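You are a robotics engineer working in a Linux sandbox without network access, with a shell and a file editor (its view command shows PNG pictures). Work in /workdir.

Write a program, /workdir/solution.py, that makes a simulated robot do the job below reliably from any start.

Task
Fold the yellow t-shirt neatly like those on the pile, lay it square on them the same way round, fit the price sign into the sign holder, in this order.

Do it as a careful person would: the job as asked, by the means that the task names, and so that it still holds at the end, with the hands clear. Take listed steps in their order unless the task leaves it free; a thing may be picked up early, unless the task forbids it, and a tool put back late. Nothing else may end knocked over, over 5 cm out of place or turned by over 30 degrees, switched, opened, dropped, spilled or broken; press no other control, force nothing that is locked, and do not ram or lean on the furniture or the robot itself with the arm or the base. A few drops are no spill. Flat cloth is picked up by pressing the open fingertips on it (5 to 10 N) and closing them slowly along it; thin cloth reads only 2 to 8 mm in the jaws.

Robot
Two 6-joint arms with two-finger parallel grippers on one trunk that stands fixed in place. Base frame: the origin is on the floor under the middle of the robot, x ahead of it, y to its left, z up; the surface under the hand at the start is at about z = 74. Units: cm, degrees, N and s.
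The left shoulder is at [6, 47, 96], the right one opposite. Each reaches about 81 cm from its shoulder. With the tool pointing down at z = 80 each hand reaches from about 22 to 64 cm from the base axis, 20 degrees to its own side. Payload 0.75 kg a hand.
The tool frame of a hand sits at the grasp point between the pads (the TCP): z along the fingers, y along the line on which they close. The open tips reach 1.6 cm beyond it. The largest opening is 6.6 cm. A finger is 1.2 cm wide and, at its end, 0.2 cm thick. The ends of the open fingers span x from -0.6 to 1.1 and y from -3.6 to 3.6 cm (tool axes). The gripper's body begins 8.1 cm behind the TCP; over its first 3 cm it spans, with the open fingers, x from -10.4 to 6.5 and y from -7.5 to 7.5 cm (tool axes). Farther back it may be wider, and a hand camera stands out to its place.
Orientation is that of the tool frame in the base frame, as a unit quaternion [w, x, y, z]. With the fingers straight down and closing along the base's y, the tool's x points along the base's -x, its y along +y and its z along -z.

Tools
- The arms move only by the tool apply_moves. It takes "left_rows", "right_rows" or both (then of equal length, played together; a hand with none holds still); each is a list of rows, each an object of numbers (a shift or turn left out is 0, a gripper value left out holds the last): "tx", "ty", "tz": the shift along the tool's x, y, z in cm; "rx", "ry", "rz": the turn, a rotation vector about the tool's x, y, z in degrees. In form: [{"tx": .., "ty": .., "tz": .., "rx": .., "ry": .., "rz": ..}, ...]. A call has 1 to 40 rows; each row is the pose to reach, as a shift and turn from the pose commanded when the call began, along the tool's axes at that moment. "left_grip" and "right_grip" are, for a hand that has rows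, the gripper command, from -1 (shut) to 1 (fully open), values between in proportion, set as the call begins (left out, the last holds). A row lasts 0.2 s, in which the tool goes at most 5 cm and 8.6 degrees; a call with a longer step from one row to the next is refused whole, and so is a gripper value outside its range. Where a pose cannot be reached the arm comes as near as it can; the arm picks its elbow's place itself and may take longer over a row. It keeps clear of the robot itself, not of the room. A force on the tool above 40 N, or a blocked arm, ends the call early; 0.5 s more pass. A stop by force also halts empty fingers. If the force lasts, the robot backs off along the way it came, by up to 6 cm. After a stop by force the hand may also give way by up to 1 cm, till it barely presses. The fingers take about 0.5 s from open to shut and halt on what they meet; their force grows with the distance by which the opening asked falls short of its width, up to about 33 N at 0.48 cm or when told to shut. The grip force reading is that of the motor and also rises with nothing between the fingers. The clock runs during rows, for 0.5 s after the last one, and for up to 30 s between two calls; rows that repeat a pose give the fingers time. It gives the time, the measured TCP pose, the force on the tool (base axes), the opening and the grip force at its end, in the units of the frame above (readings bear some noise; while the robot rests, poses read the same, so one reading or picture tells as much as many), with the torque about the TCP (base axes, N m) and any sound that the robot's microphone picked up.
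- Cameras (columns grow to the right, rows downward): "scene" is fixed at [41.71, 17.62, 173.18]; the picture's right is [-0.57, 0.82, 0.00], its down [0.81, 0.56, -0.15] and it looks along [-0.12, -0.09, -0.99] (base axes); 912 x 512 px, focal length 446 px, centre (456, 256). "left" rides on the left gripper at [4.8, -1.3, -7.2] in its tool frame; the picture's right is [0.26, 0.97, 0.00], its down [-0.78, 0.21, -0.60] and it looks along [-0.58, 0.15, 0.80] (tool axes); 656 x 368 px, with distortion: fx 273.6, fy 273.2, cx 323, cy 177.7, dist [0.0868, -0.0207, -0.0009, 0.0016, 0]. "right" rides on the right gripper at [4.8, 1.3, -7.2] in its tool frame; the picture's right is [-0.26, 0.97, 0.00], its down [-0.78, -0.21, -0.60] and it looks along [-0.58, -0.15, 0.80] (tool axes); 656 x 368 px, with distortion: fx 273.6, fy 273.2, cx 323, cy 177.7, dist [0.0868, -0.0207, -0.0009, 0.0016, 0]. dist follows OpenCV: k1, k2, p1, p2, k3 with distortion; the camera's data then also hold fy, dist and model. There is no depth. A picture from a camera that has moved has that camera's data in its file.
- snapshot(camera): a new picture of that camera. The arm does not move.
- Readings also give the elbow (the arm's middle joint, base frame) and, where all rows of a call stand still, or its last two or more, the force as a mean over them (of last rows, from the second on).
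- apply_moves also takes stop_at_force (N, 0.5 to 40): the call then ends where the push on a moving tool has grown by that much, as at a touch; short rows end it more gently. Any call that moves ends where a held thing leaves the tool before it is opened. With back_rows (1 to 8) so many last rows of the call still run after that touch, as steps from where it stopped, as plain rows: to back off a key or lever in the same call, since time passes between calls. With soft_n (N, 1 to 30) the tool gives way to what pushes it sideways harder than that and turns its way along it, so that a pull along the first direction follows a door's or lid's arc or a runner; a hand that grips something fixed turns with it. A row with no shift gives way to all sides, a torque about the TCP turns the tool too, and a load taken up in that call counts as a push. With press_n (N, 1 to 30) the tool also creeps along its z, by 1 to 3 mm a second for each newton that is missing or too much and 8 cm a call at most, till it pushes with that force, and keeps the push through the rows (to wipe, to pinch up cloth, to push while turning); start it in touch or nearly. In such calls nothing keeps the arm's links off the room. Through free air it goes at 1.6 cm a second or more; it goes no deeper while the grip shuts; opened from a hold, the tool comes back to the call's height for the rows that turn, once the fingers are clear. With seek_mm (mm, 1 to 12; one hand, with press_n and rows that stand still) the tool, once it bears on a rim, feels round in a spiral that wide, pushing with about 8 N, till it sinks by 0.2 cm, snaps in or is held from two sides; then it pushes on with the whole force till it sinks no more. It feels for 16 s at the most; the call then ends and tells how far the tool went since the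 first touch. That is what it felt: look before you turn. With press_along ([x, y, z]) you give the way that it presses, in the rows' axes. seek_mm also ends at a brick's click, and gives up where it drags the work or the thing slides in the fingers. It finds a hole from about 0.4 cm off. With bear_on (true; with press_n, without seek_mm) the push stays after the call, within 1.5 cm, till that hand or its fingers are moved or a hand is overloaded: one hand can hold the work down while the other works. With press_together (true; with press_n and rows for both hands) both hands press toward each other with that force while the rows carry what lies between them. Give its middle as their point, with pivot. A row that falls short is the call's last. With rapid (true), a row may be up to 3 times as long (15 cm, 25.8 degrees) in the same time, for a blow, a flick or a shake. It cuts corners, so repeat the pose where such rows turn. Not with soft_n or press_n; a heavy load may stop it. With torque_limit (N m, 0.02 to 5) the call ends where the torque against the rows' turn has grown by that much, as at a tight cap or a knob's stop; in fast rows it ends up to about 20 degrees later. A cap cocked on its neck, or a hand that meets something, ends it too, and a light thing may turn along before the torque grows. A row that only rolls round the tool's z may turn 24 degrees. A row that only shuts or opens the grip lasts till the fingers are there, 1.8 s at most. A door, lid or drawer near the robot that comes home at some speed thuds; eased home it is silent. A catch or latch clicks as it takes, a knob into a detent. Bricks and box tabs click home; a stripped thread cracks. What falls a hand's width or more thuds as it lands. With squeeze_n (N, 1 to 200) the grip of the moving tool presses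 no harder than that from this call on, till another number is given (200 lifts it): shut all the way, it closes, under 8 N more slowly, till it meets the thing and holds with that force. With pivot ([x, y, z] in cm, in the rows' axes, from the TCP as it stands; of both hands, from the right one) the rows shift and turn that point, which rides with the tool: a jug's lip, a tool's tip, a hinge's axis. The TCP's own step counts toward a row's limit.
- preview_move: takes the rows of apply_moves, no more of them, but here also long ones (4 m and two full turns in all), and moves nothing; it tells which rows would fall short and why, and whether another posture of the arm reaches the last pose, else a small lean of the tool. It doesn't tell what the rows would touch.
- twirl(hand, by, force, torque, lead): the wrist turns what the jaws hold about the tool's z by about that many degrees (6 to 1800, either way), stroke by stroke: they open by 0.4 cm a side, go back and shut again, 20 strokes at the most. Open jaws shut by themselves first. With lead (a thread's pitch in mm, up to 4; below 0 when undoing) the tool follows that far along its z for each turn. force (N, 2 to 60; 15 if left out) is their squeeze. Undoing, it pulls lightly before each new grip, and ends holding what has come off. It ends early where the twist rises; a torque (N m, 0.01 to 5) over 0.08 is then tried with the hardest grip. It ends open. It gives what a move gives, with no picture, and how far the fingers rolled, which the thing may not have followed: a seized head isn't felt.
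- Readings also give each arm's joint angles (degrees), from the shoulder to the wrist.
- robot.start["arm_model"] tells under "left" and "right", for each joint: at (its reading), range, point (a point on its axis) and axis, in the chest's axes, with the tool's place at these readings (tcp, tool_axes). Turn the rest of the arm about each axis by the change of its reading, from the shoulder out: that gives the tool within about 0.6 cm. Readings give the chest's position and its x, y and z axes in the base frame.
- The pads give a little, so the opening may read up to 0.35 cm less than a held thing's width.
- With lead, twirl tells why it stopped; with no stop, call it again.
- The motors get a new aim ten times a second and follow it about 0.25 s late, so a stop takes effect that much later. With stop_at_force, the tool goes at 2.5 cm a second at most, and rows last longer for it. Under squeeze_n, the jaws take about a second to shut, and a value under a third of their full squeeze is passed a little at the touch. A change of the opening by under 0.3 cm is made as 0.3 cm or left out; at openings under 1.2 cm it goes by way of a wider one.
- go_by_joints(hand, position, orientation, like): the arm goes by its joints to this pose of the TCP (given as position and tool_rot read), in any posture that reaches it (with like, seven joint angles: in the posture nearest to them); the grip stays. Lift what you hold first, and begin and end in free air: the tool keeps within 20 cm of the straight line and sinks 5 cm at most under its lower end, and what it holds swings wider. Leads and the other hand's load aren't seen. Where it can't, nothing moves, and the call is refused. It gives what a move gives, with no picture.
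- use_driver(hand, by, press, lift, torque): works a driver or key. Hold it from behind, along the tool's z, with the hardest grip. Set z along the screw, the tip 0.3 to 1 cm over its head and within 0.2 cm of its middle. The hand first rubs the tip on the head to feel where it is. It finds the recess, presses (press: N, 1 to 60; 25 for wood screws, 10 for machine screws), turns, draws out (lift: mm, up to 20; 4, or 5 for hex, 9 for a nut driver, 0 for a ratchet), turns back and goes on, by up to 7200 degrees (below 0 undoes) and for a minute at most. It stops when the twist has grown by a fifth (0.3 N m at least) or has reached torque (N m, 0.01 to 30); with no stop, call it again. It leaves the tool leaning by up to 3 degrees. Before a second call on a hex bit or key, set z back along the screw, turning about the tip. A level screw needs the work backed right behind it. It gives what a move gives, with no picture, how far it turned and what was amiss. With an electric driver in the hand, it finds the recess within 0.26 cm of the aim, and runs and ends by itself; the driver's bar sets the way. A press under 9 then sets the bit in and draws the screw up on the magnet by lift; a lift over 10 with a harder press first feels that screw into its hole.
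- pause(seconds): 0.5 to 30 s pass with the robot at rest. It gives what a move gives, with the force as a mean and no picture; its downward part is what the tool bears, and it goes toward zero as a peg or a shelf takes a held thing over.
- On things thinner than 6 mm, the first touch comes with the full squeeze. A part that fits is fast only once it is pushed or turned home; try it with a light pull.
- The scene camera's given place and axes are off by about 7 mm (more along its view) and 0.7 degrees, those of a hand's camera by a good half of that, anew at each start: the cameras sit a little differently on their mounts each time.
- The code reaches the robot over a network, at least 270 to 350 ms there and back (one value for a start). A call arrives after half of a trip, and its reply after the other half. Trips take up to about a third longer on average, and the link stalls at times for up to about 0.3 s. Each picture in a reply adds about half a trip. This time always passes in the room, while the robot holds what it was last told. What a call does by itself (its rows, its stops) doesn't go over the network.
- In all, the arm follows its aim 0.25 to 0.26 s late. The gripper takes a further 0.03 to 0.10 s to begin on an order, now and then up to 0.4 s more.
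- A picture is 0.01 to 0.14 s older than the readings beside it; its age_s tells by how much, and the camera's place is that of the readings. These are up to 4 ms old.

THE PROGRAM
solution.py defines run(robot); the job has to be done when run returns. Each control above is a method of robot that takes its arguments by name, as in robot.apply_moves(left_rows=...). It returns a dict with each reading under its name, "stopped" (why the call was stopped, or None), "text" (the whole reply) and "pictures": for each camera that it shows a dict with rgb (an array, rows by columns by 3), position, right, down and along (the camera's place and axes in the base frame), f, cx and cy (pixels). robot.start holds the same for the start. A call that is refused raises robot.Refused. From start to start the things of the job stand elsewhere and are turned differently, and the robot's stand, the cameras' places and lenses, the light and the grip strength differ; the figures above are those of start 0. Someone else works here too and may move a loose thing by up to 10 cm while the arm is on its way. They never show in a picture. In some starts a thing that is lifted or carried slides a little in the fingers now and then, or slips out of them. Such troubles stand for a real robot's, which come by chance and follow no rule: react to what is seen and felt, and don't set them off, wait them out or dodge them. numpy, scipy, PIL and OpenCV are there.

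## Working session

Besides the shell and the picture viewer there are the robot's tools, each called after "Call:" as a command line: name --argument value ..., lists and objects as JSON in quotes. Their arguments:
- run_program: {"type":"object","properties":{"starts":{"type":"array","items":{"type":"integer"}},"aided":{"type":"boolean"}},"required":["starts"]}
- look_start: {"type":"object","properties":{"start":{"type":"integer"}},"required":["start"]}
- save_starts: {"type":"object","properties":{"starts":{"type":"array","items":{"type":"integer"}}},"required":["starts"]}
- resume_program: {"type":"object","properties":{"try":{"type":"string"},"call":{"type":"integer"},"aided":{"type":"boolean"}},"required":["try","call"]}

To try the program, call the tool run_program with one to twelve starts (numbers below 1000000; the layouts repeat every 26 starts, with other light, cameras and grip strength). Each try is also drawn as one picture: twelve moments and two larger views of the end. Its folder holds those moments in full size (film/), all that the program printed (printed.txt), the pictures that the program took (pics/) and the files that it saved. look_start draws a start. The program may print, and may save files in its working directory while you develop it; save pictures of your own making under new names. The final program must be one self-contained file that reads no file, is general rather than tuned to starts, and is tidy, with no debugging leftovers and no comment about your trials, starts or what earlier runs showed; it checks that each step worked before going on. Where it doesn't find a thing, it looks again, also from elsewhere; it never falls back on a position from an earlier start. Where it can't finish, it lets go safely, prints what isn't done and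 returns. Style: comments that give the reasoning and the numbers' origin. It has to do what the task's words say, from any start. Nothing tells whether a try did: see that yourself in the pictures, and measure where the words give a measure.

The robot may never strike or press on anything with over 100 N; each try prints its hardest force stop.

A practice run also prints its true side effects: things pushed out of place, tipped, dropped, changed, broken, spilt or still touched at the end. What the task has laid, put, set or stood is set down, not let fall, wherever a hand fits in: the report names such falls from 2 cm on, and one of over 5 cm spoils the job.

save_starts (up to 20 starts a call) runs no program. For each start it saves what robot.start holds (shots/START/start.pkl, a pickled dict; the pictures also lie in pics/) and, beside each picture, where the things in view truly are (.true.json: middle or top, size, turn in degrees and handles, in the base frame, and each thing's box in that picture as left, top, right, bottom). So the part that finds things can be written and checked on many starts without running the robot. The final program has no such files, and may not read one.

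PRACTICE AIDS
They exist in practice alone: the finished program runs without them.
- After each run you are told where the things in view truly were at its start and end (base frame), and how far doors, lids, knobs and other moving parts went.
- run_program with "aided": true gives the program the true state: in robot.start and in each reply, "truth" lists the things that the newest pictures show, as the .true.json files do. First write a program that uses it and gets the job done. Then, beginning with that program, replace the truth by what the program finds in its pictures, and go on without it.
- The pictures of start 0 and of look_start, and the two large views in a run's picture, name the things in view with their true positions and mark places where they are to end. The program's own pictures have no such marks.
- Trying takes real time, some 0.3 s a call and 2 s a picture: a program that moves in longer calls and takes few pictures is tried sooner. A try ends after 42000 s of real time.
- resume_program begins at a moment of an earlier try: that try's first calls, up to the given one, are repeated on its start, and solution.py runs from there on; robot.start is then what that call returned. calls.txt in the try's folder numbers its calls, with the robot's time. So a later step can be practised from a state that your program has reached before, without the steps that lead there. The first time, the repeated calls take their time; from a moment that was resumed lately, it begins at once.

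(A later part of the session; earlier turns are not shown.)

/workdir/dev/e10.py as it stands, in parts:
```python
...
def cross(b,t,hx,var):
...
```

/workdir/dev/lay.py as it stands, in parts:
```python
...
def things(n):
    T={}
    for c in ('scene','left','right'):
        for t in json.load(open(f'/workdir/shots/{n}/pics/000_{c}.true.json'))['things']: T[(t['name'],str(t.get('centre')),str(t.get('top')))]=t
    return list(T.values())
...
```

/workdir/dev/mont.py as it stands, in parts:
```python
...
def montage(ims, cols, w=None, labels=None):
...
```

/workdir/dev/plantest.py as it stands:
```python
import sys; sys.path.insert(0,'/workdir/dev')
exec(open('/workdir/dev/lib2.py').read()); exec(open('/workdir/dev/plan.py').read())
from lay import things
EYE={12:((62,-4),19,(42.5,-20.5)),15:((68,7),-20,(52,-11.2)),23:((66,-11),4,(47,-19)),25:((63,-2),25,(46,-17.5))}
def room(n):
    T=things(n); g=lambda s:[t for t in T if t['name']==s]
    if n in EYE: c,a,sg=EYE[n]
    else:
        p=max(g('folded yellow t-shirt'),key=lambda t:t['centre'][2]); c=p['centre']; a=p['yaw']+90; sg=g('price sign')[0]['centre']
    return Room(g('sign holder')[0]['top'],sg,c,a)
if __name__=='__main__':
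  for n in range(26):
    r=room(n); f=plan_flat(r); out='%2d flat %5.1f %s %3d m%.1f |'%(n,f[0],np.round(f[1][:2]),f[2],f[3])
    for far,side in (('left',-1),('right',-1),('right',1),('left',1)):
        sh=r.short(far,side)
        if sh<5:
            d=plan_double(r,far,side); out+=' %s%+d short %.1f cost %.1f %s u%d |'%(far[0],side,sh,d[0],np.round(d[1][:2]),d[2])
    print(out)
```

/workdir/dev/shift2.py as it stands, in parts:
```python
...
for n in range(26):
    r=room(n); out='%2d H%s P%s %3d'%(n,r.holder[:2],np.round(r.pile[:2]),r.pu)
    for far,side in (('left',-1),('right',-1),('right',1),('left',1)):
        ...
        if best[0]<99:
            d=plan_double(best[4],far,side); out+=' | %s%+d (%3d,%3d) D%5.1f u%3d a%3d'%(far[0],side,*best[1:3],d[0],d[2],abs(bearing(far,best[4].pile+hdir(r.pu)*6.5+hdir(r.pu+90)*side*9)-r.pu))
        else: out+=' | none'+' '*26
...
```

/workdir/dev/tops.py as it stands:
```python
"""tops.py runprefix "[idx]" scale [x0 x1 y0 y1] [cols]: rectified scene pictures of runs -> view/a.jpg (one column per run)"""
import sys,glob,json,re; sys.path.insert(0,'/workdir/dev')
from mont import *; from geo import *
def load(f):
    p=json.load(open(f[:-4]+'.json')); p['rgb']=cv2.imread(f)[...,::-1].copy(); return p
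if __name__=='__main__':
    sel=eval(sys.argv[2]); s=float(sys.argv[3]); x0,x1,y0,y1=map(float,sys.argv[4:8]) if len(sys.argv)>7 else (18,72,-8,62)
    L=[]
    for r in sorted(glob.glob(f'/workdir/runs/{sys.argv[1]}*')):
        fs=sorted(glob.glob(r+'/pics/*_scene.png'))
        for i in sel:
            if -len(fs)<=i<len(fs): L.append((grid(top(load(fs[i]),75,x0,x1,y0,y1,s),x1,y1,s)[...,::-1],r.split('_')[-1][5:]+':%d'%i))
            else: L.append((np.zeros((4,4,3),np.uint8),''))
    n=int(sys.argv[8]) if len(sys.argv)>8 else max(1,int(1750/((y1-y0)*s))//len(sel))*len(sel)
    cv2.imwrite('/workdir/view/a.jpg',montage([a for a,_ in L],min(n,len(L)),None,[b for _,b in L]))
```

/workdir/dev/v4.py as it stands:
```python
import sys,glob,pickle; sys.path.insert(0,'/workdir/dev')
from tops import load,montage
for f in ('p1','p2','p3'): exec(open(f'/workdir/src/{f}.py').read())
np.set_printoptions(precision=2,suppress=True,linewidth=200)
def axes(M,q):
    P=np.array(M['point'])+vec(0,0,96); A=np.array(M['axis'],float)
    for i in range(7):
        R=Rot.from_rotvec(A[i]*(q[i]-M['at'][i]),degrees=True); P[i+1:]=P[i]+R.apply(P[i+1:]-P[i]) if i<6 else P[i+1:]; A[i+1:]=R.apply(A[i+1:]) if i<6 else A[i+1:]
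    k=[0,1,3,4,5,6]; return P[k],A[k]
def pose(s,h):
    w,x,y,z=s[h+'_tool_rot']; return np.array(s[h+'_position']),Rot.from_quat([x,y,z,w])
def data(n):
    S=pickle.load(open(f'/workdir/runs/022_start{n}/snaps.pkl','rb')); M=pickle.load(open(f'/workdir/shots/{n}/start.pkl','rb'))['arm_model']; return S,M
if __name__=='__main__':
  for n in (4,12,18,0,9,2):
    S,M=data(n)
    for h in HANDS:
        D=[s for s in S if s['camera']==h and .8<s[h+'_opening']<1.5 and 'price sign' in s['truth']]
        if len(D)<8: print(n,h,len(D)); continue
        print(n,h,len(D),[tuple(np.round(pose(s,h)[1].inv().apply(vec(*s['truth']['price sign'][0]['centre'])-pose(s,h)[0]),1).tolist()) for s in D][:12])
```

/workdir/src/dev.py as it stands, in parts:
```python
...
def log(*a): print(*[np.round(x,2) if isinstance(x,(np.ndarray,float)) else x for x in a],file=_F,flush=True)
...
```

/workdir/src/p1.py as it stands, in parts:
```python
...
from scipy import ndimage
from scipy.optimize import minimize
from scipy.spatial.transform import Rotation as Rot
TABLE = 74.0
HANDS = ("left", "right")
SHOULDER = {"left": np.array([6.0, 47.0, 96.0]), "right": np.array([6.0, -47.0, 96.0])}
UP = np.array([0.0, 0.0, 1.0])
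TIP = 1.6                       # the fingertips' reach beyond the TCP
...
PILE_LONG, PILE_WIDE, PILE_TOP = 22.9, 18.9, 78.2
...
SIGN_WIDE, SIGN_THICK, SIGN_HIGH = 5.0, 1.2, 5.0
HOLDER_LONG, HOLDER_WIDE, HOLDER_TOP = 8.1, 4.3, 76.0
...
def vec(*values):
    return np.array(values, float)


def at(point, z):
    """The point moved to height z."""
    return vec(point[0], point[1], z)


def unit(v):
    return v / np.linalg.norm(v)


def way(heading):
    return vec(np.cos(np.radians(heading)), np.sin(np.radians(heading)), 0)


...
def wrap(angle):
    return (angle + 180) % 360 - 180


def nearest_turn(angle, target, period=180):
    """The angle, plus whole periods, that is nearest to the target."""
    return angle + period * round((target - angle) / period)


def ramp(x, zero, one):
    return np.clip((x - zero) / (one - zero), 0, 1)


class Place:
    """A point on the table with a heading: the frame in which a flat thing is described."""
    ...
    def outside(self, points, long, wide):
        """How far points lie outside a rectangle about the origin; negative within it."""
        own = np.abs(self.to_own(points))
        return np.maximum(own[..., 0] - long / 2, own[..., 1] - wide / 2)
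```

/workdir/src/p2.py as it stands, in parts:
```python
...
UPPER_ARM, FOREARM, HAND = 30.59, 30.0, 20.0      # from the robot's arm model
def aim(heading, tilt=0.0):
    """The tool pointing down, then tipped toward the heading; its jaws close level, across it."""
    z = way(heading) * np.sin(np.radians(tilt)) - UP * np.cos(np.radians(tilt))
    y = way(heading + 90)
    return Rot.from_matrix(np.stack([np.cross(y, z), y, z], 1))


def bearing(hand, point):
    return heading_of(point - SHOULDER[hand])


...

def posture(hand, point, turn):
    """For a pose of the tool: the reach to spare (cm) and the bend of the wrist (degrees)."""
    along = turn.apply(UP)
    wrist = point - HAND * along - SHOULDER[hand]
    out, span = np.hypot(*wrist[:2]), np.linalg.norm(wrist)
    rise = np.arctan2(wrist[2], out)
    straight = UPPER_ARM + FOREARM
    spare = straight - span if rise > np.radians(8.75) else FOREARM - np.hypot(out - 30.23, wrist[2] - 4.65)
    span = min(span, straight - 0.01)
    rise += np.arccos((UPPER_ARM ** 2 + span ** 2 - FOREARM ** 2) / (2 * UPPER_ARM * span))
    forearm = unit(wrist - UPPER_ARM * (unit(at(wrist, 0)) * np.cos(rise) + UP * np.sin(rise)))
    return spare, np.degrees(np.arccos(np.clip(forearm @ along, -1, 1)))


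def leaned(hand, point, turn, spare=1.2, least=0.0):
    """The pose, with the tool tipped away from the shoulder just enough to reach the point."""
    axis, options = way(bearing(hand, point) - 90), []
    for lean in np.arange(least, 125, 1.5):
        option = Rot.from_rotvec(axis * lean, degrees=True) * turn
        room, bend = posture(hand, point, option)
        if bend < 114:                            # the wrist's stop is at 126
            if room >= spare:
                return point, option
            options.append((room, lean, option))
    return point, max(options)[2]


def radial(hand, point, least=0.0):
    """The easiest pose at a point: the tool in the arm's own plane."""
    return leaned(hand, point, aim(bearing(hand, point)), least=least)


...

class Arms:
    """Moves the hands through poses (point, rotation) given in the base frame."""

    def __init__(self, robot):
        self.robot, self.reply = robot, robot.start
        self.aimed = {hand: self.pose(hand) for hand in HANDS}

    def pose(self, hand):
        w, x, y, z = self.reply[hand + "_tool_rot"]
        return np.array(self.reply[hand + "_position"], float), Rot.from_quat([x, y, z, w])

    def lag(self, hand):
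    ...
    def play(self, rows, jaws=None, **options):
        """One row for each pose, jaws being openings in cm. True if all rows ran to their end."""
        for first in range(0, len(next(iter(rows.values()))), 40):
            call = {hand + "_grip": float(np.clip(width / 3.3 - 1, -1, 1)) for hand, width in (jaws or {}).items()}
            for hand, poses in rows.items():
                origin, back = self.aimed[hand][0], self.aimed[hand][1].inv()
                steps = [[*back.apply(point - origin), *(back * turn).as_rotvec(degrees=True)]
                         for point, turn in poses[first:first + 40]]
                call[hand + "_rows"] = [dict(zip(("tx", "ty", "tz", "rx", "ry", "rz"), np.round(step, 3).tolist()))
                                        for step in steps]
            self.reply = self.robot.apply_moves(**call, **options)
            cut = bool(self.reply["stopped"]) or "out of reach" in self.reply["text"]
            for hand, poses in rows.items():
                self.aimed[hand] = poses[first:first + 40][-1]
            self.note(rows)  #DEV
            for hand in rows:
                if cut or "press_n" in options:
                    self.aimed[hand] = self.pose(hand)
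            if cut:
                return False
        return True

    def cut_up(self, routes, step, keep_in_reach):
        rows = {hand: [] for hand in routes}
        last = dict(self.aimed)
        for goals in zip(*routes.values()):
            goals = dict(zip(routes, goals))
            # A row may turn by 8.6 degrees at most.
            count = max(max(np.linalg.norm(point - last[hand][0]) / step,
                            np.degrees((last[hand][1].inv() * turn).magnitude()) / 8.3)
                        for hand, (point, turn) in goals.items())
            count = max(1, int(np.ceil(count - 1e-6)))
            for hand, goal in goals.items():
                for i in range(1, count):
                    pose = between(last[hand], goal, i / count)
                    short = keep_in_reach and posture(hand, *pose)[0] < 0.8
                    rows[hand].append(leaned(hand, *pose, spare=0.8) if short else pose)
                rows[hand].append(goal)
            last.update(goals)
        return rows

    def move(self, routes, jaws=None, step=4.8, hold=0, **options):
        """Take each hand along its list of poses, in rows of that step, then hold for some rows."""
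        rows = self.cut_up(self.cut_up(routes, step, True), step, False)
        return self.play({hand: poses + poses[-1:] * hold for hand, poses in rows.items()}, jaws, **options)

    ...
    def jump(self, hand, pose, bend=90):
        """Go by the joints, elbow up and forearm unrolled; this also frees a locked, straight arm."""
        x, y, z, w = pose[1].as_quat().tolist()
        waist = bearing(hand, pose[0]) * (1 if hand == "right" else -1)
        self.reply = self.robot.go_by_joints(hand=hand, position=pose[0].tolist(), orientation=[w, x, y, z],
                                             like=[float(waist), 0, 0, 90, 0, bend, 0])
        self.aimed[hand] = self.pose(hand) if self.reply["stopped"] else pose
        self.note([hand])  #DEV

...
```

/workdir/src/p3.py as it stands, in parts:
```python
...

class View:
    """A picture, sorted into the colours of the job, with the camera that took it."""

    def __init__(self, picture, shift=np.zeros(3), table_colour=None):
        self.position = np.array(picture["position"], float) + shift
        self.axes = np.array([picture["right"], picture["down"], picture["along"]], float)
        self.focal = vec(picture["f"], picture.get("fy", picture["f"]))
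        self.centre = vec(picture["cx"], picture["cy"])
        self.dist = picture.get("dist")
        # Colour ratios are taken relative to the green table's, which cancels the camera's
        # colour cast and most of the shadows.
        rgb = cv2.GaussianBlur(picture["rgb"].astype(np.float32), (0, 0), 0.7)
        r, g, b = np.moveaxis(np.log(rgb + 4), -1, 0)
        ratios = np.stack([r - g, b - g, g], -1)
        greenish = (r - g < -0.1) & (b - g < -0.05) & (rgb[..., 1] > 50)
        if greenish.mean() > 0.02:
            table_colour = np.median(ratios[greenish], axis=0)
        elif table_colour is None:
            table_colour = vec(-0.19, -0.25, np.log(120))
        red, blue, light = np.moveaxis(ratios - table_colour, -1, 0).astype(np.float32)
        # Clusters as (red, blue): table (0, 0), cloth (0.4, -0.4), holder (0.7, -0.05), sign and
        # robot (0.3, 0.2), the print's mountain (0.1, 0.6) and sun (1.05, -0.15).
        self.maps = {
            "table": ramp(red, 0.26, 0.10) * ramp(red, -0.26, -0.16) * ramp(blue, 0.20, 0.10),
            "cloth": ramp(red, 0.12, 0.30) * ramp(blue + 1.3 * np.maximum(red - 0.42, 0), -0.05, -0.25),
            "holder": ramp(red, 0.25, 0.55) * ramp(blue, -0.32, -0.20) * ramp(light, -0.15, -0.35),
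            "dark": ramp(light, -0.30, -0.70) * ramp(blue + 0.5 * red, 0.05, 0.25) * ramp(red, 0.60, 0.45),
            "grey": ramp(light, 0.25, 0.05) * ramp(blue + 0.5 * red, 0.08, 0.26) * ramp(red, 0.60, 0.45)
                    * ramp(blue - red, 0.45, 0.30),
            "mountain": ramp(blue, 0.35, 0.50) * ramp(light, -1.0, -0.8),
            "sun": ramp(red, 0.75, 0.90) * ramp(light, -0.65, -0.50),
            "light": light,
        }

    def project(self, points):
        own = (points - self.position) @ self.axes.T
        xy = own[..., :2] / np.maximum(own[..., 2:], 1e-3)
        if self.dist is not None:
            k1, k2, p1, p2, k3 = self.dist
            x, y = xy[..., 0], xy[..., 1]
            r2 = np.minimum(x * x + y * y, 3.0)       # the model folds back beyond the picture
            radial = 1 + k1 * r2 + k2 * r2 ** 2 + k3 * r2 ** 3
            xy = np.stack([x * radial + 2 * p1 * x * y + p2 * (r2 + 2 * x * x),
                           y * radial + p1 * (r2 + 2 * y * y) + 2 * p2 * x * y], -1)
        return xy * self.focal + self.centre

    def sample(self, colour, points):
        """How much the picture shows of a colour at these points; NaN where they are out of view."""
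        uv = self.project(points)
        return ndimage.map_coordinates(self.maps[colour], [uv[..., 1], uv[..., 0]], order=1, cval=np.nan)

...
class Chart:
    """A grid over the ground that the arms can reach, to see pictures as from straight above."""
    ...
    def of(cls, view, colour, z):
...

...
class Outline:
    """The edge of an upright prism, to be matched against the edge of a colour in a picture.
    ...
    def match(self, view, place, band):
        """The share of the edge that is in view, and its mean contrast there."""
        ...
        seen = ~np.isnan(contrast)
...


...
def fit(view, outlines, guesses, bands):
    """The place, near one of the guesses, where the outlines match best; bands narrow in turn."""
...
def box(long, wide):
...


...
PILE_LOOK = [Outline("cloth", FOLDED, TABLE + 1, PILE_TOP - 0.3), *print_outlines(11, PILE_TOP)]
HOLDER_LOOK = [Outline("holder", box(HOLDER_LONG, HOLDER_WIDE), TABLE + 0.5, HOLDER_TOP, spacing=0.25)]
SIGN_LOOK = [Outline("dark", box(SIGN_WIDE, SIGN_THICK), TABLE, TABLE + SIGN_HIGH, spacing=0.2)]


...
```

```bash
cd /workdir && cat > dev/clr.py <<'EOF'
for f in ('p1','p2'): exec(open(f'/workdir/src/{f}.py').read())
def balls(h):
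    k=1 if h=='right' else -1
    return np.array([(0,0,.8,.7),(0,0,-2,1.2),(0,0,-5,2)]+[(x,y,-9.3,1.6) for x in(-1.3,1.3) for y in np.linspace(-5.7,5.7,5)]+[(-8.3,y,-11.2,2.3) for y in(-.8,.8)]+[(-4.5,0,-11.8,1.8),(4.8,1.3*k,-8,1.8),(0,0,-12.5,3.3),(0,0,-16,3.6),(0,0,-20,3.6)])
def body(h,p,R):
    B=balls(h); P=p+R.apply(B[:,:3]); w=P[-1]; d=w-SHOULDER[h]; span=min(np.linalg.norm(d),60.58); rise=np.arctan2(d[2],np.hypot(*d[:2]))+np.arccos((30.59**2+span**2-900)/(61.18*span)); e=SHOULDER[h]+30.59*(unit(at(d,0))*np.cos(rise)+UP*np.sin(rise))
    return np.vstack([P,[w+(e-w)*f for f in(.15,.3,.5)]]),np.r_[B[:,3],3.3,3,3]
def gap(L,R):
    (a,r),(b,s)=body('left',*L),body('right',*R); return (np.linalg.norm(a[:,None]-b,axis=-1)-r[:,None]-s).min()
if __name__=='__main__':
  for far,c in (('right',vec(55,-4,0)),('left',vec(54,5,0))):
    near='left' if far=='right' else 'right'
    for hd in (-26,-10,0,10,20,26):
        P=Place(c,hd); out='%s %3d a%3d:'%(far,hd,abs(bearing(far,P(7,-9))-hd))
        for tf,tn in ((30,30),(30,60),(30,75),(45,60),(45,75),(60,45),(60,60),(60,75)):
            g=[]
            for l,z in ((-5,116),(10,97.5),(-9.3,82.5)):
                W={far:radial(far,P(6.6,l,z),tf),near:radial(near,P(-9.4,l,z),tn)}; g.append(gap(W['left'],W['right']))
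            out+=' %d/%d %4.1f %4.1f %4.1f |'%(tf,tn,*g)
        print(out)
EOF
python3 dev/clr.py
sed -e 's/for far,side in .*/for far,side in (("left",-1),("right",-1)):/' -e "s/d=plan_double(best\[4\],far,side); out+=/d=plan_double(best[4],far,side); f=plan_flat(best[4]); out+=' F%5.1f U%3d'%(f[0],f[2]); out+=/" -e "s/r=room(n); out=/r=room(n); f=plan_flat(r); out='F%5.1f U%3d '%(f[0],f[2])+/" dev/shift2.py > dev/shift3.py; timeout 500 python3 dev/shift3.py
```

```text
right -26 a 57: 30/30  7.2  7.1  5.2 | 30/60  7.1  6.7  8.6 | 30/75  6.9  6.6  8.4 | 45/60  7.1  6.7  7.1 | 45/75  6.9  6.6  7.0 | 60/45  6.3  6.9  6.1 | 60/60  6.2  6.7  5.9 | 60/75  6.0  6.6  5.7 |
right -10 a 41: 30/30  5.2  4.9  4.3 | 30/60  5.2  4.6  8.1 | 30/75  5.0  4.4  7.9 | 45/60  5.2  4.6  6.3 | 45/75  5.0  4.4  6.1 | 60/45  4.5  4.7  4.5 | 60/60  4.4  4.6  4.3 | 60/75  4.3  4.4  4.1 |
right   0 a 31: 30/30  4.6  4.1  4.8 | 30/60  4.6  3.8  7.2 | 30/75  4.5  3.6  7.1 | 45/60  4.6  3.8  5.7 | 45/75  4.5  3.6  5.6 | 60/45  4.2  4.0  4.0 | 60/60  4.2  3.8  4.3 | 60/75  4.1  3.6  4.2 |
right  10 a 21: 30/30  4.1  3.5  4.9 | 30/60  4.1  3.9  5.6 | 30/75  4.2  3.7  6.5 | 45/60  4.1  3.9  4.8 | 45/75  4.2  3.7  4.9 | 60/45  4.1  3.8  4.0 | 60/60  4.1  3.9  4.2 | 60/75  4.2  3.7  4.2 |
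right  20 a 12: 30/30  3.7  1.2  4.9 | 30/60  3.7  3.9  4.9 | 30/75  3.7  4.2  5.6 | 45/60  3.7  3.9  3.6 | 45/75  3.7  4.2  4.2 | 60/45  3.7  3.4  3.2 | 60/60  3.7  3.9  3.2 | 60/75  3.7  4.2  3.5 |
right  26 a  6: 30/30  2.7 -0.5  3.5 | 30/60  2.7  3.4  3.5 | 30/75  2.7  4.3  4.1 | 45/60  2.7  3.4  2.4 | 45/75  2.7  4.3  3.0 | 60/45  2.7  2.0  1.8 | 60/60  2.7  3.4  1.8 | 60/75  2.7  4.0  2.2 |
left -26 a 20: 30/30  2.0  3.9 -1.9 | 30/60  2.7  3.9  3.1 | 30/75  2.6  3.9  4.5 | 45/60  2.7  3.1  3.1 | 45/75  2.6  3.1  4.5 | 60/45  2.0  2.1  1.8 | 60/60  2.7  2.1  3.1 | 60/75  2.6  2.1  3.9 |
left -10 a 34: 30/30  3.1  5.4  2.2 | 30/60  3.0  5.4  5.0 | 30/75  2.9  6.5  5.0 | 45/60  3.0  4.6  5.0 | 45/75  2.9  4.8  5.0 | 60/45  3.1  4.2  4.0 | 60/60  3.0  4.2  4.3 | 60/75  2.9  4.2  4.1 |
left   0 a 42: 30/30  3.3  6.1  4.4 | 30/60  3.1  7.2  4.6 | 30/75  2.9  7.0  4.4 | 45/60  3.1  5.7  4.6 | 45/75  2.9  5.5  4.4 | 60/45  3.2  4.1  4.6 | 60/60  3.1  4.3  4.4 | 60/75  2.9  4.2  4.2 |
left  10 a 51: 30/30  4.3  6.7  5.4 | 30/60  4.0  8.0  5.1 | 30/75  3.9  7.9  4.9 | 45/60  4.0  6.3  5.1 | 45/75  3.9  6.2  4.9 | 60/45  4.2  4.5  5.3 | 60/60  4.0  4.3  5.1 | 60/75  3.9  4.1  4.9 |
left  20 a 59: 30/30  5.7  6.0  6.5 | 30/60  5.4  8.5  6.2 | 30/75  5.3  8.3  6.0 | 45/60  5.4  6.6  6.2 | 45/75  5.3  6.4  6.0 | 60/45  5.6  5.2  6.4 | 60/60  5.4  5.0  6.2 | 60/75  5.3  4.8  6.0 |
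left  26 a 64: 30/30  6.6  5.5  6.7 | 30/60  6.3  8.6  7.1 | 30/75  6.2  8.4  6.9 | 45/60  6.3  7.1  7.1 | 45/75  6.2  6.9  6.9 | 60/45  6.5  6.0  7.2 | 60/60  6.3  5.8  7.0 | 60/75  6.2  5.6  6.8 |
F -0.3 U-55  0 H[33.5  1. ] P[50.  4.]   4 F -0.3 U-55 | l-1 (  0,  0) D -4.2 u  5 a 49 F -0.3 U-55 | r-1 (  0,  0) D -0.9 u  5 a 35
F -3.7 U-50  1 H[38.5 -4. ] P[57. -2.]  14 F -2.3 U-60 | l-1 ( -4,  5) D -3.9 u 10 a 56 F -3.7 U-50 | r-1 (  0,  0) D -2.2 u-55 a 18
F -6.0 U  0  2 H[ 33.5 -19. ] P[ 56. -20.]   2 F -1.3 U-75 | l-1 ( -9, 16) D -1.1 u-35 a 53 F -6.0 U  0 | r-1 ( -5,  9) D -4.2 u  0 a 26
F -6.0 U  0  3 H[ 38.5 -14. ] P[ 55. -16.]  18 F -2.2 U-70 | l-1 ( -5, 16) D -0.5 u-40 a 63 F -3.2 U-50 | r-1 ( -2, 11) D -2.0 u-60 a 13
F -1.0 U-15  4 H[38.5  6. ] P[66. 12.]   4 F  0.1 U-55 | l-1 ( -7, -1) D  0.4 u-10 a 40 F  0.1 U-55 | r-1 (-12,-11) D  1.2 u-45 a 31
F -2.5 U-60  5 H[38.5  1. ] P[58.  4.]   1 F -2.1 U-60 | l-1 ( -2,  1) D -3.1 u  5 a 42 | none                          
F -3.3 U-60  6 H[38.5 -4. ] P[58.  2.]   0 F -1.8 U-60 | l-1 ( -3,  2) D -3.6 u  5 a 43 F -2.3 U-55 | r-1 ( -3, -2) D -0.4 u-45 a 34
F -6.0 U  0  7 H[ 38.5 -14. ] P[ 60. -13.] -18 F -1.6 U-70 | l-1 (-10, 11) D -1.4 u 15 a 33 F -6.0 U  0 | r-1 ( -2,  1) D -4.5 u-20 a 41
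F -6.0 U  0  8 H[ 33.5 -14. ] P[ 50. -16.]  16 F -4.0 U-60 | l-1 ( -3, 13) D -3.0 u 20 a 64 F -5.8 U  0 | r-1 ( -1,  8) D -3.4 u-30 a 15
F -6.0 U  0  9 H[38.5 -4. ] P[60. -8.]   8 F -2.2 U-60 | l-1 ( -7, 10) D -4.0 u 10 a 52 F -4.5 U-40 | r-1 ( -2,  3) D -2.8 u-50 a 21
F -3.3 U-35 10 H[38.5 -4. ] P[56. -2.]  22 F -3.3 U-60 | l-1 ( -2,  5) D -3.5 u 10 a 63 F -3.3 U-35 | r-1 (  0,  0) D -2.1 u-55 a 11
F -3.7 U-50 11 H[38.5 -4. ] P[58. -4.]   2 F -1.0 U-55 | l-1 ( -5,  6) D -4.0 u  0 a 47 F -3.7 U-50 | r-1 (  0,  0) D -2.6 u-55 a 28
F -6.0 U  0 12 H[33.5 -9. ] P[62. -4.]  19 F -4.2 U-55 | l-1 ( -9,  6) D -4.0 u 20 a 61 F -6.0 U  0 | r-1 ( -4,  2) D -3.9 u  5 a 13
F -3.7 U-50 13 H[38.5 -4. ] P[59.  3.] -26 F -3.5 U-55 | l-1 ( -2,  0) D -1.9 u-20 a 19 F -3.7 U-50 | r-1 ( -3, -5) D -1.7 u-70 a 59
F -3.7 U-50 14 H[38.5 -4. ] P[59. -3.]  -9 F -2.2 U-55 | l-1 ( -4,  6) D -3.4 u  5 a 35 F -3.6 U-50 | r-1 ( -1, -1) D -1.6 u-65 a 39
F -3.9 U -5 15 H[38.5  1. ] P[68.  7.] -20 F -2.6 U-55 | l-1 (-10, -2) D -1.9 u-15 a 23 | none                          
F -4.8 U  0 16 H[33.5  1. ] P[56. -3.]  -1 F -0.3 U-55 | l-1 ( -4,  4) D -4.2 u  0 a 45 F -4.8 U  0 | r-1 (  0,  0) D -2.8 u-50 a 32
F -2.2 U  0 17 H[43.5 -4. ] P[66. -4.]  -5 F  1.9 U-60 | l-1 ( -7, 12) D -1.5 u -5 a 34 | none                          
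F -1.5 U-50 18 H[43.5  1. ] P[66.  7.] -19 | none                           | none                          
F -6.0 U  0 19 H[ 38.5 -14. ] P[ 57. -16.]   7 F  0.6 U-75 | l-1 ( -5, 18) D -1.5 u  5 a 51 F -3.8 U-40 | r-1 ( -4,  8) D -2.5 u-55 a 22
F -6.0 U  0 20 H[33.5 -9. ] P[65. -2.]  17 F -3.8 U-65 | l-1 ( -9,  8) D -3.0 u 25 a 56 F -6.0 U  0 | r-1 ( -7,  0) D -4.0 u  5 a 15
F -3.5 U-55 21 H[38.5 -4. ] P[57. -2.] -12 F -2.1 U-55 | l-1 ( -2,  5) D -3.3 u  5 a 33 F -3.4 U-55 | r-1 ( -1,  0) D -1.0 u-20 a 44
F -4.2 U-45 22 H[38.5 -4. ] P[61. -5.]  -7 F -2.3 U-60 | l-1 ( -6,  9) D -3.5 u  5 a 37 F -3.8 U-45 | r-1 ( -1,  0) D -2.7 u-60 a 35
F -4.7 U  0 23 H[43.5 -9. ] P[ 66. -11.]   4 F  2.5 U-60 | l-1 ( -9, 18) D -1.5 u  5 a 43 F -2.2 U-40 | r-1 ( -7,  7) D -0.1 u-60 a 25
F -3.6 U-65 24 H[33.5  1. ] P[56.  6.]   2 F -3.6 U-65 | l-1 (  0,  0) D -4.1 u  5 a 43 F -3.3 U-65 | r-1 ( -4, -3) D -0.6 u-35 a 36
F -2.4 U-40 25 H[43.5 -4. ] P[63. -2.]  25 F  1.4 U-60 | l-1 ( -6,  9) D  1.9 u-10 a 61 | none                          
```

```bash
cd /workdir && python3 - <<'EOF'
s=open('src/p2.py').read()
a=s.index('def posture'); b=s.index('def leaned')
s=s[:a]+'''def forearm(hand, point, turn):
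    """For a pose of the tool: the reach to spare (cm) and the direction of the forearm."""
    wrist = point - HAND * turn.apply(UP) - SHOULDER[hand]
    out, span = np.hypot(*wrist[:2]), np.linalg.norm(wrist)
    rise = np.arctan2(wrist[2], out)
    straight = UPPER_ARM + FOREARM
    spare = straight - span if rise > np.radians(8.75) else FOREARM - np.hypot(out - 30.23, wrist[2] - 4.65)
    span = min(span, straight - 0.01)
    rise += np.arccos((UPPER_ARM ** 2 + span ** 2 - FOREARM ** 2) / (2 * UPPER_ARM * span))
    return spare, unit(wrist - UPPER_ARM * (unit(at(wrist, 0)) * np.cos(rise) + UP * np.sin(rise)))


def posture(hand, point, turn):
    """The reach to spare (cm) and the bend of the wrist (degrees, below 0 if bent upward)."""
    spare, direction = forearm(hand, point, turn)
    along = turn.apply(UP)
    bend = np.degrees(np.arccos(np.clip(direction @ along, -1, 1)))
    return spare, np.copysign(bend, np.cross(direction, along) @ way(bearing(hand, point) + 90))


def swung(pose, pivot, axis, angle):
    turn = Rot.from_rotvec(axis * angle, degrees=True)
    return pivot + turn.apply(pose[0] - pivot), turn * pose[1]


def rolled(hand, pose, angle):
    """The pose after a turn of the forearm about its length."""
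    return swung(pose, pose[0] - HAND * pose[1].apply(UP), forearm(hand, *pose)[1], angle)


def true_pose(hand, read, errors):
    """Where a tool is that is read at a pose, given the errors (waist, forearm, x, y) of its arm."""
    point, turn = swung(rolled(hand, read, errors[1]), SHOULDER[hand], UP, errors[0])
    return point + at(errors[2:], 0), turn


def read_pose(hand, true, errors):
    return rolled(hand, swung((true[0] - at(errors[2:], 0), true[1]), SHOULDER[hand], UP, -errors[0]), -errors[1])


'''+s[b:]
a=s.index('def radial'); b=s.index('class Arms')
s=s[:a]+'''def radial(hand, point, least=0.0, twist=0.0):
    """The easiest pose at a point: the tool in the arm's own plane, twisted about its length."""
    return leaned(hand, point, aim(bearing(hand, point) + twist), least=least)


def between(hand, a, b, share):
    """A pose on the way from a to b. Lean and twist are blended as seen from the arm's plane,
    for a nearly straight wrist that has to lean sideways makes the forearm roll over."""
    def parts(point, turn):
        own = Rot.from_euler("z", -bearing(hand, point), degrees=True) * turn * aim(0).inv()
        x, y, z = own.apply(UP)
        lean = vec(-y, x, 0) * np.arccos(np.clip(z, -1, 1)) / max(np.hypot(x, y), 1e-9)
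        return lean + UP * (Rot.from_rotvec(lean).inv() * own).as_rotvec()[2]

    point = a[0] + (b[0] - a[0]) * share
    mixed = parts(*a) * (1 - share) + parts(*b) * share
    return point, (Rot.from_euler("z", bearing(hand, point), degrees=True) * Rot.from_rotvec(at(mixed, 0))
                   * Rot.from_rotvec(UP * mixed[2]) * aim(0))


'''+s[b:]
s=s.replace('''        self.aimed = {hand: self.pose(hand) for hand in HANDS}

    def pose(self, hand):
        w, x, y, z = self.reply[hand + "_tool_rot"]
        return np.array(self.reply[hand + "_position"], float), Rot.from_quat([x, y, z, w])
''','''        self.errors = {hand: np.zeros(4) for hand in HANDS}
        self.aimed = {hand: self.pose(hand) for hand in HANDS}

    def reading(self, hand):
        w, x, y, z = self.reply[hand + "_tool_rot"]
        return np.array(self.reply[hand + "_position"], float), Rot.from_quat([x, y, z, w])

    def pose(self, hand):
        return true_pose(hand, self.reading(hand), self.errors[hand])

    def told(self, hand, pose):
        return read_pose(hand, pose, self.errors[hand])

    def set_errors(self, hand, errors):
        self.aimed[hand] = true_pose(hand, self.told(hand, self.aimed[hand]), errors)
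        self.errors[hand] = errors
''')
s=s.replace('''                origin, back = self.aimed[hand][0], self.aimed[hand][1].inv()
                steps = [[*back.apply(point - origin), *(back * turn).as_rotvec(degrees=True)]
                         for point, turn in poses[first:first + 40]]
''','''                origin, axes = self.told(hand, self.aimed[hand])
                steps = [[*axes.inv().apply(point - origin), *(axes.inv() * turn).as_rotvec(degrees=True)]
                         for point, turn in (self.told(hand, pose) for pose in poses[first:first + 40])]
''')
s=s.replace("/ 8.3)","/ 7.5)").replace("pose = between(last[hand], goal, i / count)","pose = between(hand, last[hand], goal, i / count)").replace("step=4.8","step=4.5")
s=s.replace('''        x, y, z, w = pose[1].as_quat().tolist()
''','''        point, turn = self.told(hand, pose)
        x, y, z, w = turn.as_quat().tolist()
''').replace("position=pose[0].tolist()","position=point.tolist()")
s=s.replace('''        """Take each hand''','''        """Take each hand''')
open('src/p2.py','w').write(s)

s=open('src/p3.py').read()
a=s.index('class View'); b=s.index('        # Colour ratios')
c=s.index('    def project'); d=s.index('    def sample')
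s=s[:a]+'''class Camera:
    """The camera of a picture, shifted and turned from where the picture says it is."""

    def __init__(self, picture, shift=np.zeros(3), turn=Rot.identity()):
        self.position = np.array(picture["position"], float) + shift
        self.axes = turn.apply([picture["right"], picture["down"], picture["along"]])
        self.focal = vec(picture["f"], picture.get("fy", picture["f"]))
        self.centre = vec(picture["cx"], picture["cy"])
        self.dist = picture.get("dist")

'''+s[c:d]+'''
class View(Camera):
    """A picture, sorted into the colours of the job."""

    def __init__(self, picture, shift=np.zeros(3), turn=Rot.identity()):
        super().__init__(picture, shift, turn)
'''+s[b:c]+s[d:]
s=s.replace('''        if greenish.mean() > 0.02:
            table_colour = np.median(ratios[greenish], axis=0)
        elif table_colour is None:
            table_colour = vec(-0.19, -0.25, np.log(120))
''','''        table_colour = np.median(ratios[greenish], axis=0) if greenish.mean() > 0.02 else vec(-0.19, -0.25, 4.8)
''')
s+='''

def fit_errors(picture, sightings):
    """The errors of the scene camera (shift, turn) and of both arms, from sightings of fingertips.

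    A sighting is (hand, pose as read, the tip's pixel). An arm's waist and forearm are read
    wrongly by angles that cancel at the tip when the tool points down, 64 cm from the waist's
    axis and 20 cm from the forearm's; with a straight wrist the tip is up to 3 cm off.
    """
    def misfit(x):
        camera = Camera(picture, x[:3], Rot.from_rotvec(x[3:6], degrees=True))
        errors = dict(zip(HANDS, x[6:].reshape(2, 4)))
        terms = [x[:6] / vec(0.6, 0.6, 1.0, 0.6, 0.6, 0.6)]
        for waist, roll, dx, dy in errors.values():
            terms.append([waist / 1.3, (roll + 3.2 * waist) / 0.6, dx / 0.3, dy / 0.3])
        for hand, read, pixel in sightings:
            point, turn = true_pose(hand, read, errors[hand])
            tip = point + TIP * turn.apply(UP)
            off = (camera.project(tip) - pixel) / camera.focal * (camera.position - tip)[2] / 0.15
            terms.append(off / (1 + off @ off / 9) ** 0.25)       # a stray sighting counts less
        return np.concatenate(terms)

    x = least_squares(misfit, np.zeros(14)).x
    return (x[:3], Rot.from_rotvec(x[3:6], degrees=True)), dict(zip(HANDS, x[6:].reshape(2, 4)))


# ---------------------------------------------------------------- finding things

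def table_top(view):
    """The part of the chart that shows the table or things on it."""
    green = Chart.blobs(Chart.of(view, "table", TABLE) > 0.5, 30)
    mask = np.zeros(Chart.XY.shape[:2], np.uint8)
    if green:
        cells = np.round((np.vstack([part for part in green if len(part) > len(green[0]) / 8])[:, :2]
                          - Chart.XY[0, 0]) / Chart.STEP).astype(np.int32)
        cv2.fillConvexPoly(mask, cv2.convexHull(cells[:, ::-1].copy()), 1)
    return mask > 0


def best_small_thing(view, look, blobs, band):
    """Fit an outline to each blob: the best (contrast, place), or (0, None)."""
    best = (0.0, None)
    for blob in blobs:
        guesses = [Place(blob.mean(0), heading) for heading in range(0, 180, 15)]
        place = fit(view, look, guesses, (2 * band, band))
        seen, contrast = look[0].match(view, place, band)
        if seen > 0.7 and contrast > best[0]:
            best = (contrast, place)
    return best


def find_holder(view):
    brown = ndimage.binary_opening(Chart.of(view, "holder", HOLDER_TOP) > 0.5, iterations=1) & table_top(view)
    blobs = [blob for blob in Chart.blobs(brown, 8) if len(blob) * Chart.STEP ** 2 < 70]
    contrast, place = best_small_thing(view, HOLDER_LOOK, blobs, 0.4)
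    return Place(place.origin, nearest_turn(place.heading, 90)) if contrast > 0.45 else None


def find_sign(view, holder):
    """The sign's place and whether it stands; None if it isn't seen."""
    grey = (Chart.of(view, "sign", TABLE + 2.5) > 0.5) & ndimage.binary_erosion(table_top(view), iterations=2)
    blobs = [blob for blob in Chart.blobs(ndimage.binary_opening(grey), 2.5)
             if len(blob) * Chart.STEP ** 2 < 45 and holder.outside(blob.mean(0), HOLDER_LONG, HOLDER_WIDE) > 0]
    contrast, place, stands = max(((*best_small_thing(view, look, blobs, 0.35), stands)
                                   for look, stands in ((SIGN_LOOK, True), (FALLEN_SIGN_LOOK, False))),
                                  key=lambda found: found[0])
    return (place, stands) if contrast > 0.45 else None


def find_pile(view, near=None):
    """The pile's place, collar ahead: anywhere, or within 12 cm of where it was."""
    cloth = ndimage.binary_fill_holes(Chart.of(view, "cloth", PILE_TOP) > 0.5)
    spots = Chart.XY[::8, ::8][ndimage.binary_dilation(cloth, iterations=16)[::8, ::8]]
    headings = range(-180, 180, 12) if near is None else near.heading + np.arange(-36, 37, 12)
    suns = [blob.mean(0) for blob in Chart.blobs(Chart.of(view, "sun", PILE_TOP) > 0.5, 2) if len(blob) < 300]
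    guesses = [Place(sun + way(heading) + 2.35 * way(heading + 90), heading) for sun in suns for heading in headings]
    guesses += [Place(spot, heading) for spot in spots for heading in headings if abs(wrap(heading)) < 50]
    guesses = [guess for guess in guesses if near is None or np.linalg.norm(guess.origin - near.origin) < 12]
    if not guesses:
        return None
    place = fit(view, PILE_LOOK, guesses, (2, 1, 0.5))
    seen, contrast = PILE_LOOK[0].match(view, place, 1)
    return place if seen > 0.3 and contrast > 0.4 else None
'''
s=s.replace('''            "dark": ramp(light, -0.30, -0.70) * ramp(blue + 0.5 * red, 0.05, 0.25) * ramp(red, 0.60, 0.45),
''','''            "sign": ramp(blue + 0.5 * red, 0.06, 0.24) * ramp(red, 0.60, 0.45) * ramp(blue - red, 0.45, 0.30),
''')
s=s.replace('''SIGN_LOOK = [Outline("dark", box(SIGN_WIDE, SIGN_THICK), TABLE, TABLE + SIGN_HIGH, spacing=0.2)]
''','''SIGN_LOOK = [Outline("sign", box(SIGN_WIDE, SIGN_THICK), TABLE, TABLE + SIGN_HIGH, spacing=0.2)]
FALLEN_SIGN_LOOK = [Outline("sign", box(SIGN_WIDE, SIGN_HIGH), TABLE, TABLE + SIGN_THICK, spacing=0.3)]
''')
open('src/p3.py','w').write(s)
s=open('src/p1.py').read().replace("import minimize","import least_squares, minimize"); open('src/p1.py','w').write(s)
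EOF
cat > dev/v10.py <<'EOF'
from v4 import *; from lay import things; import time
from plantest import EYE
fm=lambda p:'-' if p is None else '%5.1f %5.1f %4.0f'%(*p.origin[:2],p.heading)
def one(name,p,T):
    t=time.time(); v=View(p); g=lambda s:[t for t in T if t['name']==s]; H=find_holder(v); out=name
    if H is None: print(out,'no holder'); return
    off=H.origin-at(g('sign holder')[0]['top'],0); out+=' H'+fm(Place(off,H.heading-90)); S=find_sign(v,H)
    if S and g('price sign'): s=g('price sign')[0]; out+=' | S'+fm(Place(S[0].origin-off-at(s['centre'],0),nearest_turn(S[0].heading-s['yaw'],0)))+' %s/%d'%(S[1],s['tilt'])
    else: out+=' | S %s %s'%(S and fm(S[0]),[t['centre'] for t in g('price sign')])
    P=find_pile(v)
    if P and g('folded yellow t-shirt'): s=max(g('folded yellow t-shirt'),key=lambda t:t['centre'][2]); out+=' | P'+fm(Place(P.origin-off-at(s['centre'],0),P.heading-s['yaw']-90))
    else: out+=' | p'+fm(P)
    if P: out+=' %.2f %.2f'%PILE_LOOK[0].match(v,P,1)
    print(out,'%.1fs'%(time.time()-t),flush=True)
for n in (4,12,18,0,9,2):
    S,M=data(n); S=[s for s in S if s['camera']=='scene']; fs=sorted(glob.glob(f'/workdir/runs/022_start{n}/pics/*_scene.png'))[1:]
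    for i in (0,-1): one('r%2d'%n,load(fs[i]),sum(S[i]['truth'].values(),[]))
for n in range(46): one('%2d'%n,load(f'/workdir/shots/{n}/pics/000_scene.png'),things(n))
EOF
cd dev; timeout 560 python3 v10.py
```

```text
r 4 H -0.5   0.3   -0 | S  0.1   0.2    2 True/0 | p 65.5  12.2    5 0.78 0.74 2.0s
r 4 H -0.5   0.3    0 | S -0.1   0.2  -88 False/90 | p 65.5  12.2    5 0.78 0.74 2.1s
r12 H  0.5  -1.2    1 | S None [[41.8, -19.0, 76.5]] | p 62.9  -3.3   24 1.00 0.73 2.1s
r12 H  0.5  -1.2    1 | S None [[31.8, 3.5, 76.5]] | p 62.9  -3.3   23 1.00 0.73 2.0s
r18 H -1.2  -0.6    1 | S None [[50.3, -12.3, 76.5]] | p 64.1   7.2  -22 0.65 0.83 1.9s
r18 H -1.2  -0.6    1 | S  0.0  -0.3  -90 False/90 | p 64.1   7.2  -21 0.65 0.83 1.9s
r 0 H -0.5   1.3   -1 | S None [[32.0, -7.2, 76.5]] | p 49.9   5.1    5 1.00 0.64 2.4s
r 0 H -0.5   1.3   -1 | S None [[30.6, 13.4, 74.6]] | p 49.9   5.1    5 1.00 0.64 2.5s
r 9 H  0.1  -0.7   -0 | S None [[34.7, -17.1, 76.5]] | p 59.5  -8.6    7 0.57 0.81 1.9s
r 9 H  0.1  -0.7   -0 | S  0.2  -0.2    0 False/90 | p 59.5  -8.6    7 0.57 0.80 1.9s
r 2 H -0.8  -1.1   -2 | S 55.0  16.5   77 True/0 | p 54.0 -20.6   -0 1.00 0.79 4.3s
r 2 H -0.8  -1.1   -2 | S  2.2  -0.6   13 True/0 | p 54.0 -20.6   -1 1.00 0.79 4.3s
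 0 H -0.5   1.3   -1 | S None [[32.0, -7.2, 76.5]] | P  0.1   0.2    1 1.00 0.64 2.4s
 1 no holder
 2 H -0.8  -1.1   -2 | S None [[37.7, -30.6, 76.5]] | p- 3.6s
 3 H -0.0   0.5    1 | S 12.8  84.1   44 True/0 | P -0.1   0.3    1 0.95 0.76 2.3s
 4 H -0.4   0.3    1 | S  0.1   0.2    2 True/0 | P -0.3   0.4    1 0.78 0.74 1.9s
 5 H -1.9   1.5    0 | S None [[45.0, -11.0, 76.5]] | P -0.2  -0.1   -2 0.89 0.84 2.2s
 6 H  1.4   1.4    1 | S None [[36.8, -11.0, 76.5]] | P -0.3   0.4    1 1.00 0.82 1.9s
 7 H -0.6  -0.5   -0 | S None [[34.3, -19.8, 76.5]] | P -0.6   0.8   -4 0.60 0.76 2.3s
 8 H -0.5   1.2   -0 | S  0.1  -0.0    1 True/0 | P  0.1   0.1    1 1.00 0.67 3.6s
 9 H  0.1  -0.7   -0 | S None [[34.7, -17.1, 76.5]] | P -0.5   0.1   -1 0.57 0.81 1.9s
10 H -1.3   0.8    0 | S None [[38.0, -10.9, 76.5]] | P -0.3   0.1    0 1.00 0.84 2.5s
11 H -0.1  -0.5   -1 | S  0.1   0.7   -4 True/0 | P -0.4   0.6   -1 1.00 0.79 1.9s
12 H  0.5  -1.2    1 | S None [[41.8, -19.0, 76.5]] | p 62.9  -3.3   23 1.00 0.73 2.1s
13 H -0.5   0.3    0 | S  0.2   0.2   -1 True/0 | P -0.2   0.3   -0 0.93 0.80 2.4s
14 H -0.0  -1.1   -0 | S  0.0  -0.2    1 True/0 | P -0.0   0.6   -2 0.54 0.80 2.8s
15 H  0.7  -0.0    1 | S 17.1  78.6   58 True/0 | p 68.6   8.0  -24 0.66 0.74 2.8s
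16 H -0.3   0.5   -1 | S None [[32.4, -7.5, 76.5]] | P -0.3   0.6    0 1.00 0.79 1.8s
17 H -1.3   0.3    1 | S 10.3  67.1  -85 True/0 | P -0.1   0.5    1 1.00 0.75 2.4s
18 H -1.2  -0.6    1 | S None [[50.3, -12.3, 76.5]] | P -0.6   0.8   -2 0.65 0.83 2.0s
19 H -0.4   2.0   -2 | S  0.3  -0.1    2 True/0 | P  0.1   0.0    0 1.00 0.66 2.4s
20 H  1.4  -0.8   -1 | S  0.1  -0.2    3 True/0 | P  0.4   0.2   -2 1.00 0.59 2.1s
21 H -0.1  -0.1   -0 | S None [[38.9, -13.5, 76.5]] | P -0.0   0.7    1 1.00 0.72 1.7s
22 H  0.8  -0.3    1 | S  0.1   0.1   -1 True/0 | P  0.2   0.2    1 1.00 0.65 2.3s
23 H  0.9  -0.8    0 | S -0.1   0.1    6 True/0 | p 66.8 -10.7    8 1.00 0.64 3.0s
24 H -1.9  -0.2   -1 | S None [[44.4, -10.8, 76.5]] | P -0.3   0.3    0 1.00 0.80 1.9s
25 H -0.2   0.7    1 | S None [[46.6, -17.8, 76.5]] | p 63.7  -0.6   23 0.63 0.86 2.1s
26 H -1.9   0.9    1 | S None [[32.0, -7.2, 76.5]] | P -1.0   0.4   -2 1.00 0.62 3.0s
27 H  0.2  -0.7    1 | S None [[40.5, -13.0, 76.5]] | P -0.1   0.8    1 1.00 0.72 1.7s
28 H  1.4  -0.5   -0 | S 10.0  75.0  -76 True/0 | P -0.1   0.3   -0 1.00 0.72 2.4s
29 H -0.5   0.6    0 | S None [[35.1, -24.3, 76.5]] | P -0.4  -0.0   -1 0.70 0.86 2.5s
30 H  1.6  -0.4    3 | S  0.1   0.5    3 True/0 | p 66.8  11.8    4 1.00 0.86 2.0s
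31 H -0.2   0.4    0 | S  0.0   0.2   -2 True/0 | P -0.5   0.3   -0 0.61 0.83 2.2s
32 H  0.1  -0.7   -0 | S  0.0   0.5   -0 True/0 | P  0.0   0.2    0 1.00 0.74 2.0s
33 H -0.9  -0.6   -1 | S  0.4   0.4   -4 True/0 | p 58.3 -13.0  -18 1.00 0.82 2.2s
34 H -0.2   0.0   -1 | S  0.2   0.3   -8 True/0 | P -0.0   0.4   -3 1.00 0.64 1.8s
35 no holder
36 H -0.4   0.8   -1 | S  0.1   0.3   -0 True/0 | P -0.1   0.3    1 1.00 0.71 2.2s
37 H  0.2   0.2   -0 | S None [[38.1, -16.8, 76.5]] | P -0.2  -0.0    0 1.00 0.74 1.6s
38 H -0.0  -2.3   -1 | S None [[41.8, -19.0, 76.5]] | P  0.1   0.3    1 1.00 0.72 1.8s
39 H  1.1   0.2    0 | S None [[45.5, -14.4, 76.5]] | P -0.1   0.5    2 1.00 0.72 1.6s
40 H  0.2  -1.3   -1 | S None [[39.0, -18.4, 76.5]] | P -0.1   0.7    1 1.00 0.73 1.7s
41 H -0.5  -0.5   -0 | S 12.7  23.0   -4 True/0 | P -1.1   0.1    0 1.00 0.76 2.2s
42 H -0.4  -0.6    0 | S None [[32.4, -7.5, 76.5]] | P -0.8   0.2   -0 1.00 0.54 2.8s
43 H  0.2   0.2    1 | S -0.2   0.3    5 True/0 | P -0.6   0.2   -1 0.53 0.81 2.4s
44 H -0.3  -2.4    0 | S None [[50.3, -12.3, 76.5]] | P  0.2   0.4    1 1.00 0.63 1.9s
45 H 17.4  77.7   52 | S-17.8 -77.3    2 True/0 | P-18.5 -76.8   -2 0.51 0.92 2.6s
```

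```bash
cd /workdir/dev && cat > v11.py <<'EOF'
from v4 import *; from lay import things
L=[]
def show(p,T):
    v=View(p); s=[t for t in T if t['name']=='price sign'][0]; a=v.project(vec(*s['centre'])).astype(int); r=int(p['f']*.06)
    c=lambda im:cv2.resize(cv2.copyMakeBorder(im,r,r,r,r,0)[max(a[1],0):max(a[1],0)+2*r,max(a[0],0):max(a[0],0)+2*r],(150,150),interpolation=cv2.INTER_CUBIC)
    g=lambda m:(np.clip(m,0,1)*255).astype(np.uint8)
    L.extend([c(p['rgb'][...,::-1].copy()),c(np.dstack([g(v.maps['sign'])]*3)),c(np.dstack([g(-v.maps['light'])]*3))])
for n in (4,12,18,0,9,2):
    S,M=data(n); S=[s for s in S if s['camera']=='scene']; fs=sorted(glob.glob(f'/workdir/runs/022_start{n}/pics/*_scene.png'))[1:]
    for i in (0,-1): show(load(fs[i]),sum(S[i]['truth'].values(),[]))
for n in (5,6,10,16,21,24,25,38): show(load(f'/workdir/shots/{n}/pics/000_scene.png'),things(n))
cv2.imwrite('/workdir/view/a.jpg',montage(L,12))
EOF
python3 v11.py
```

```text
(no output)
```

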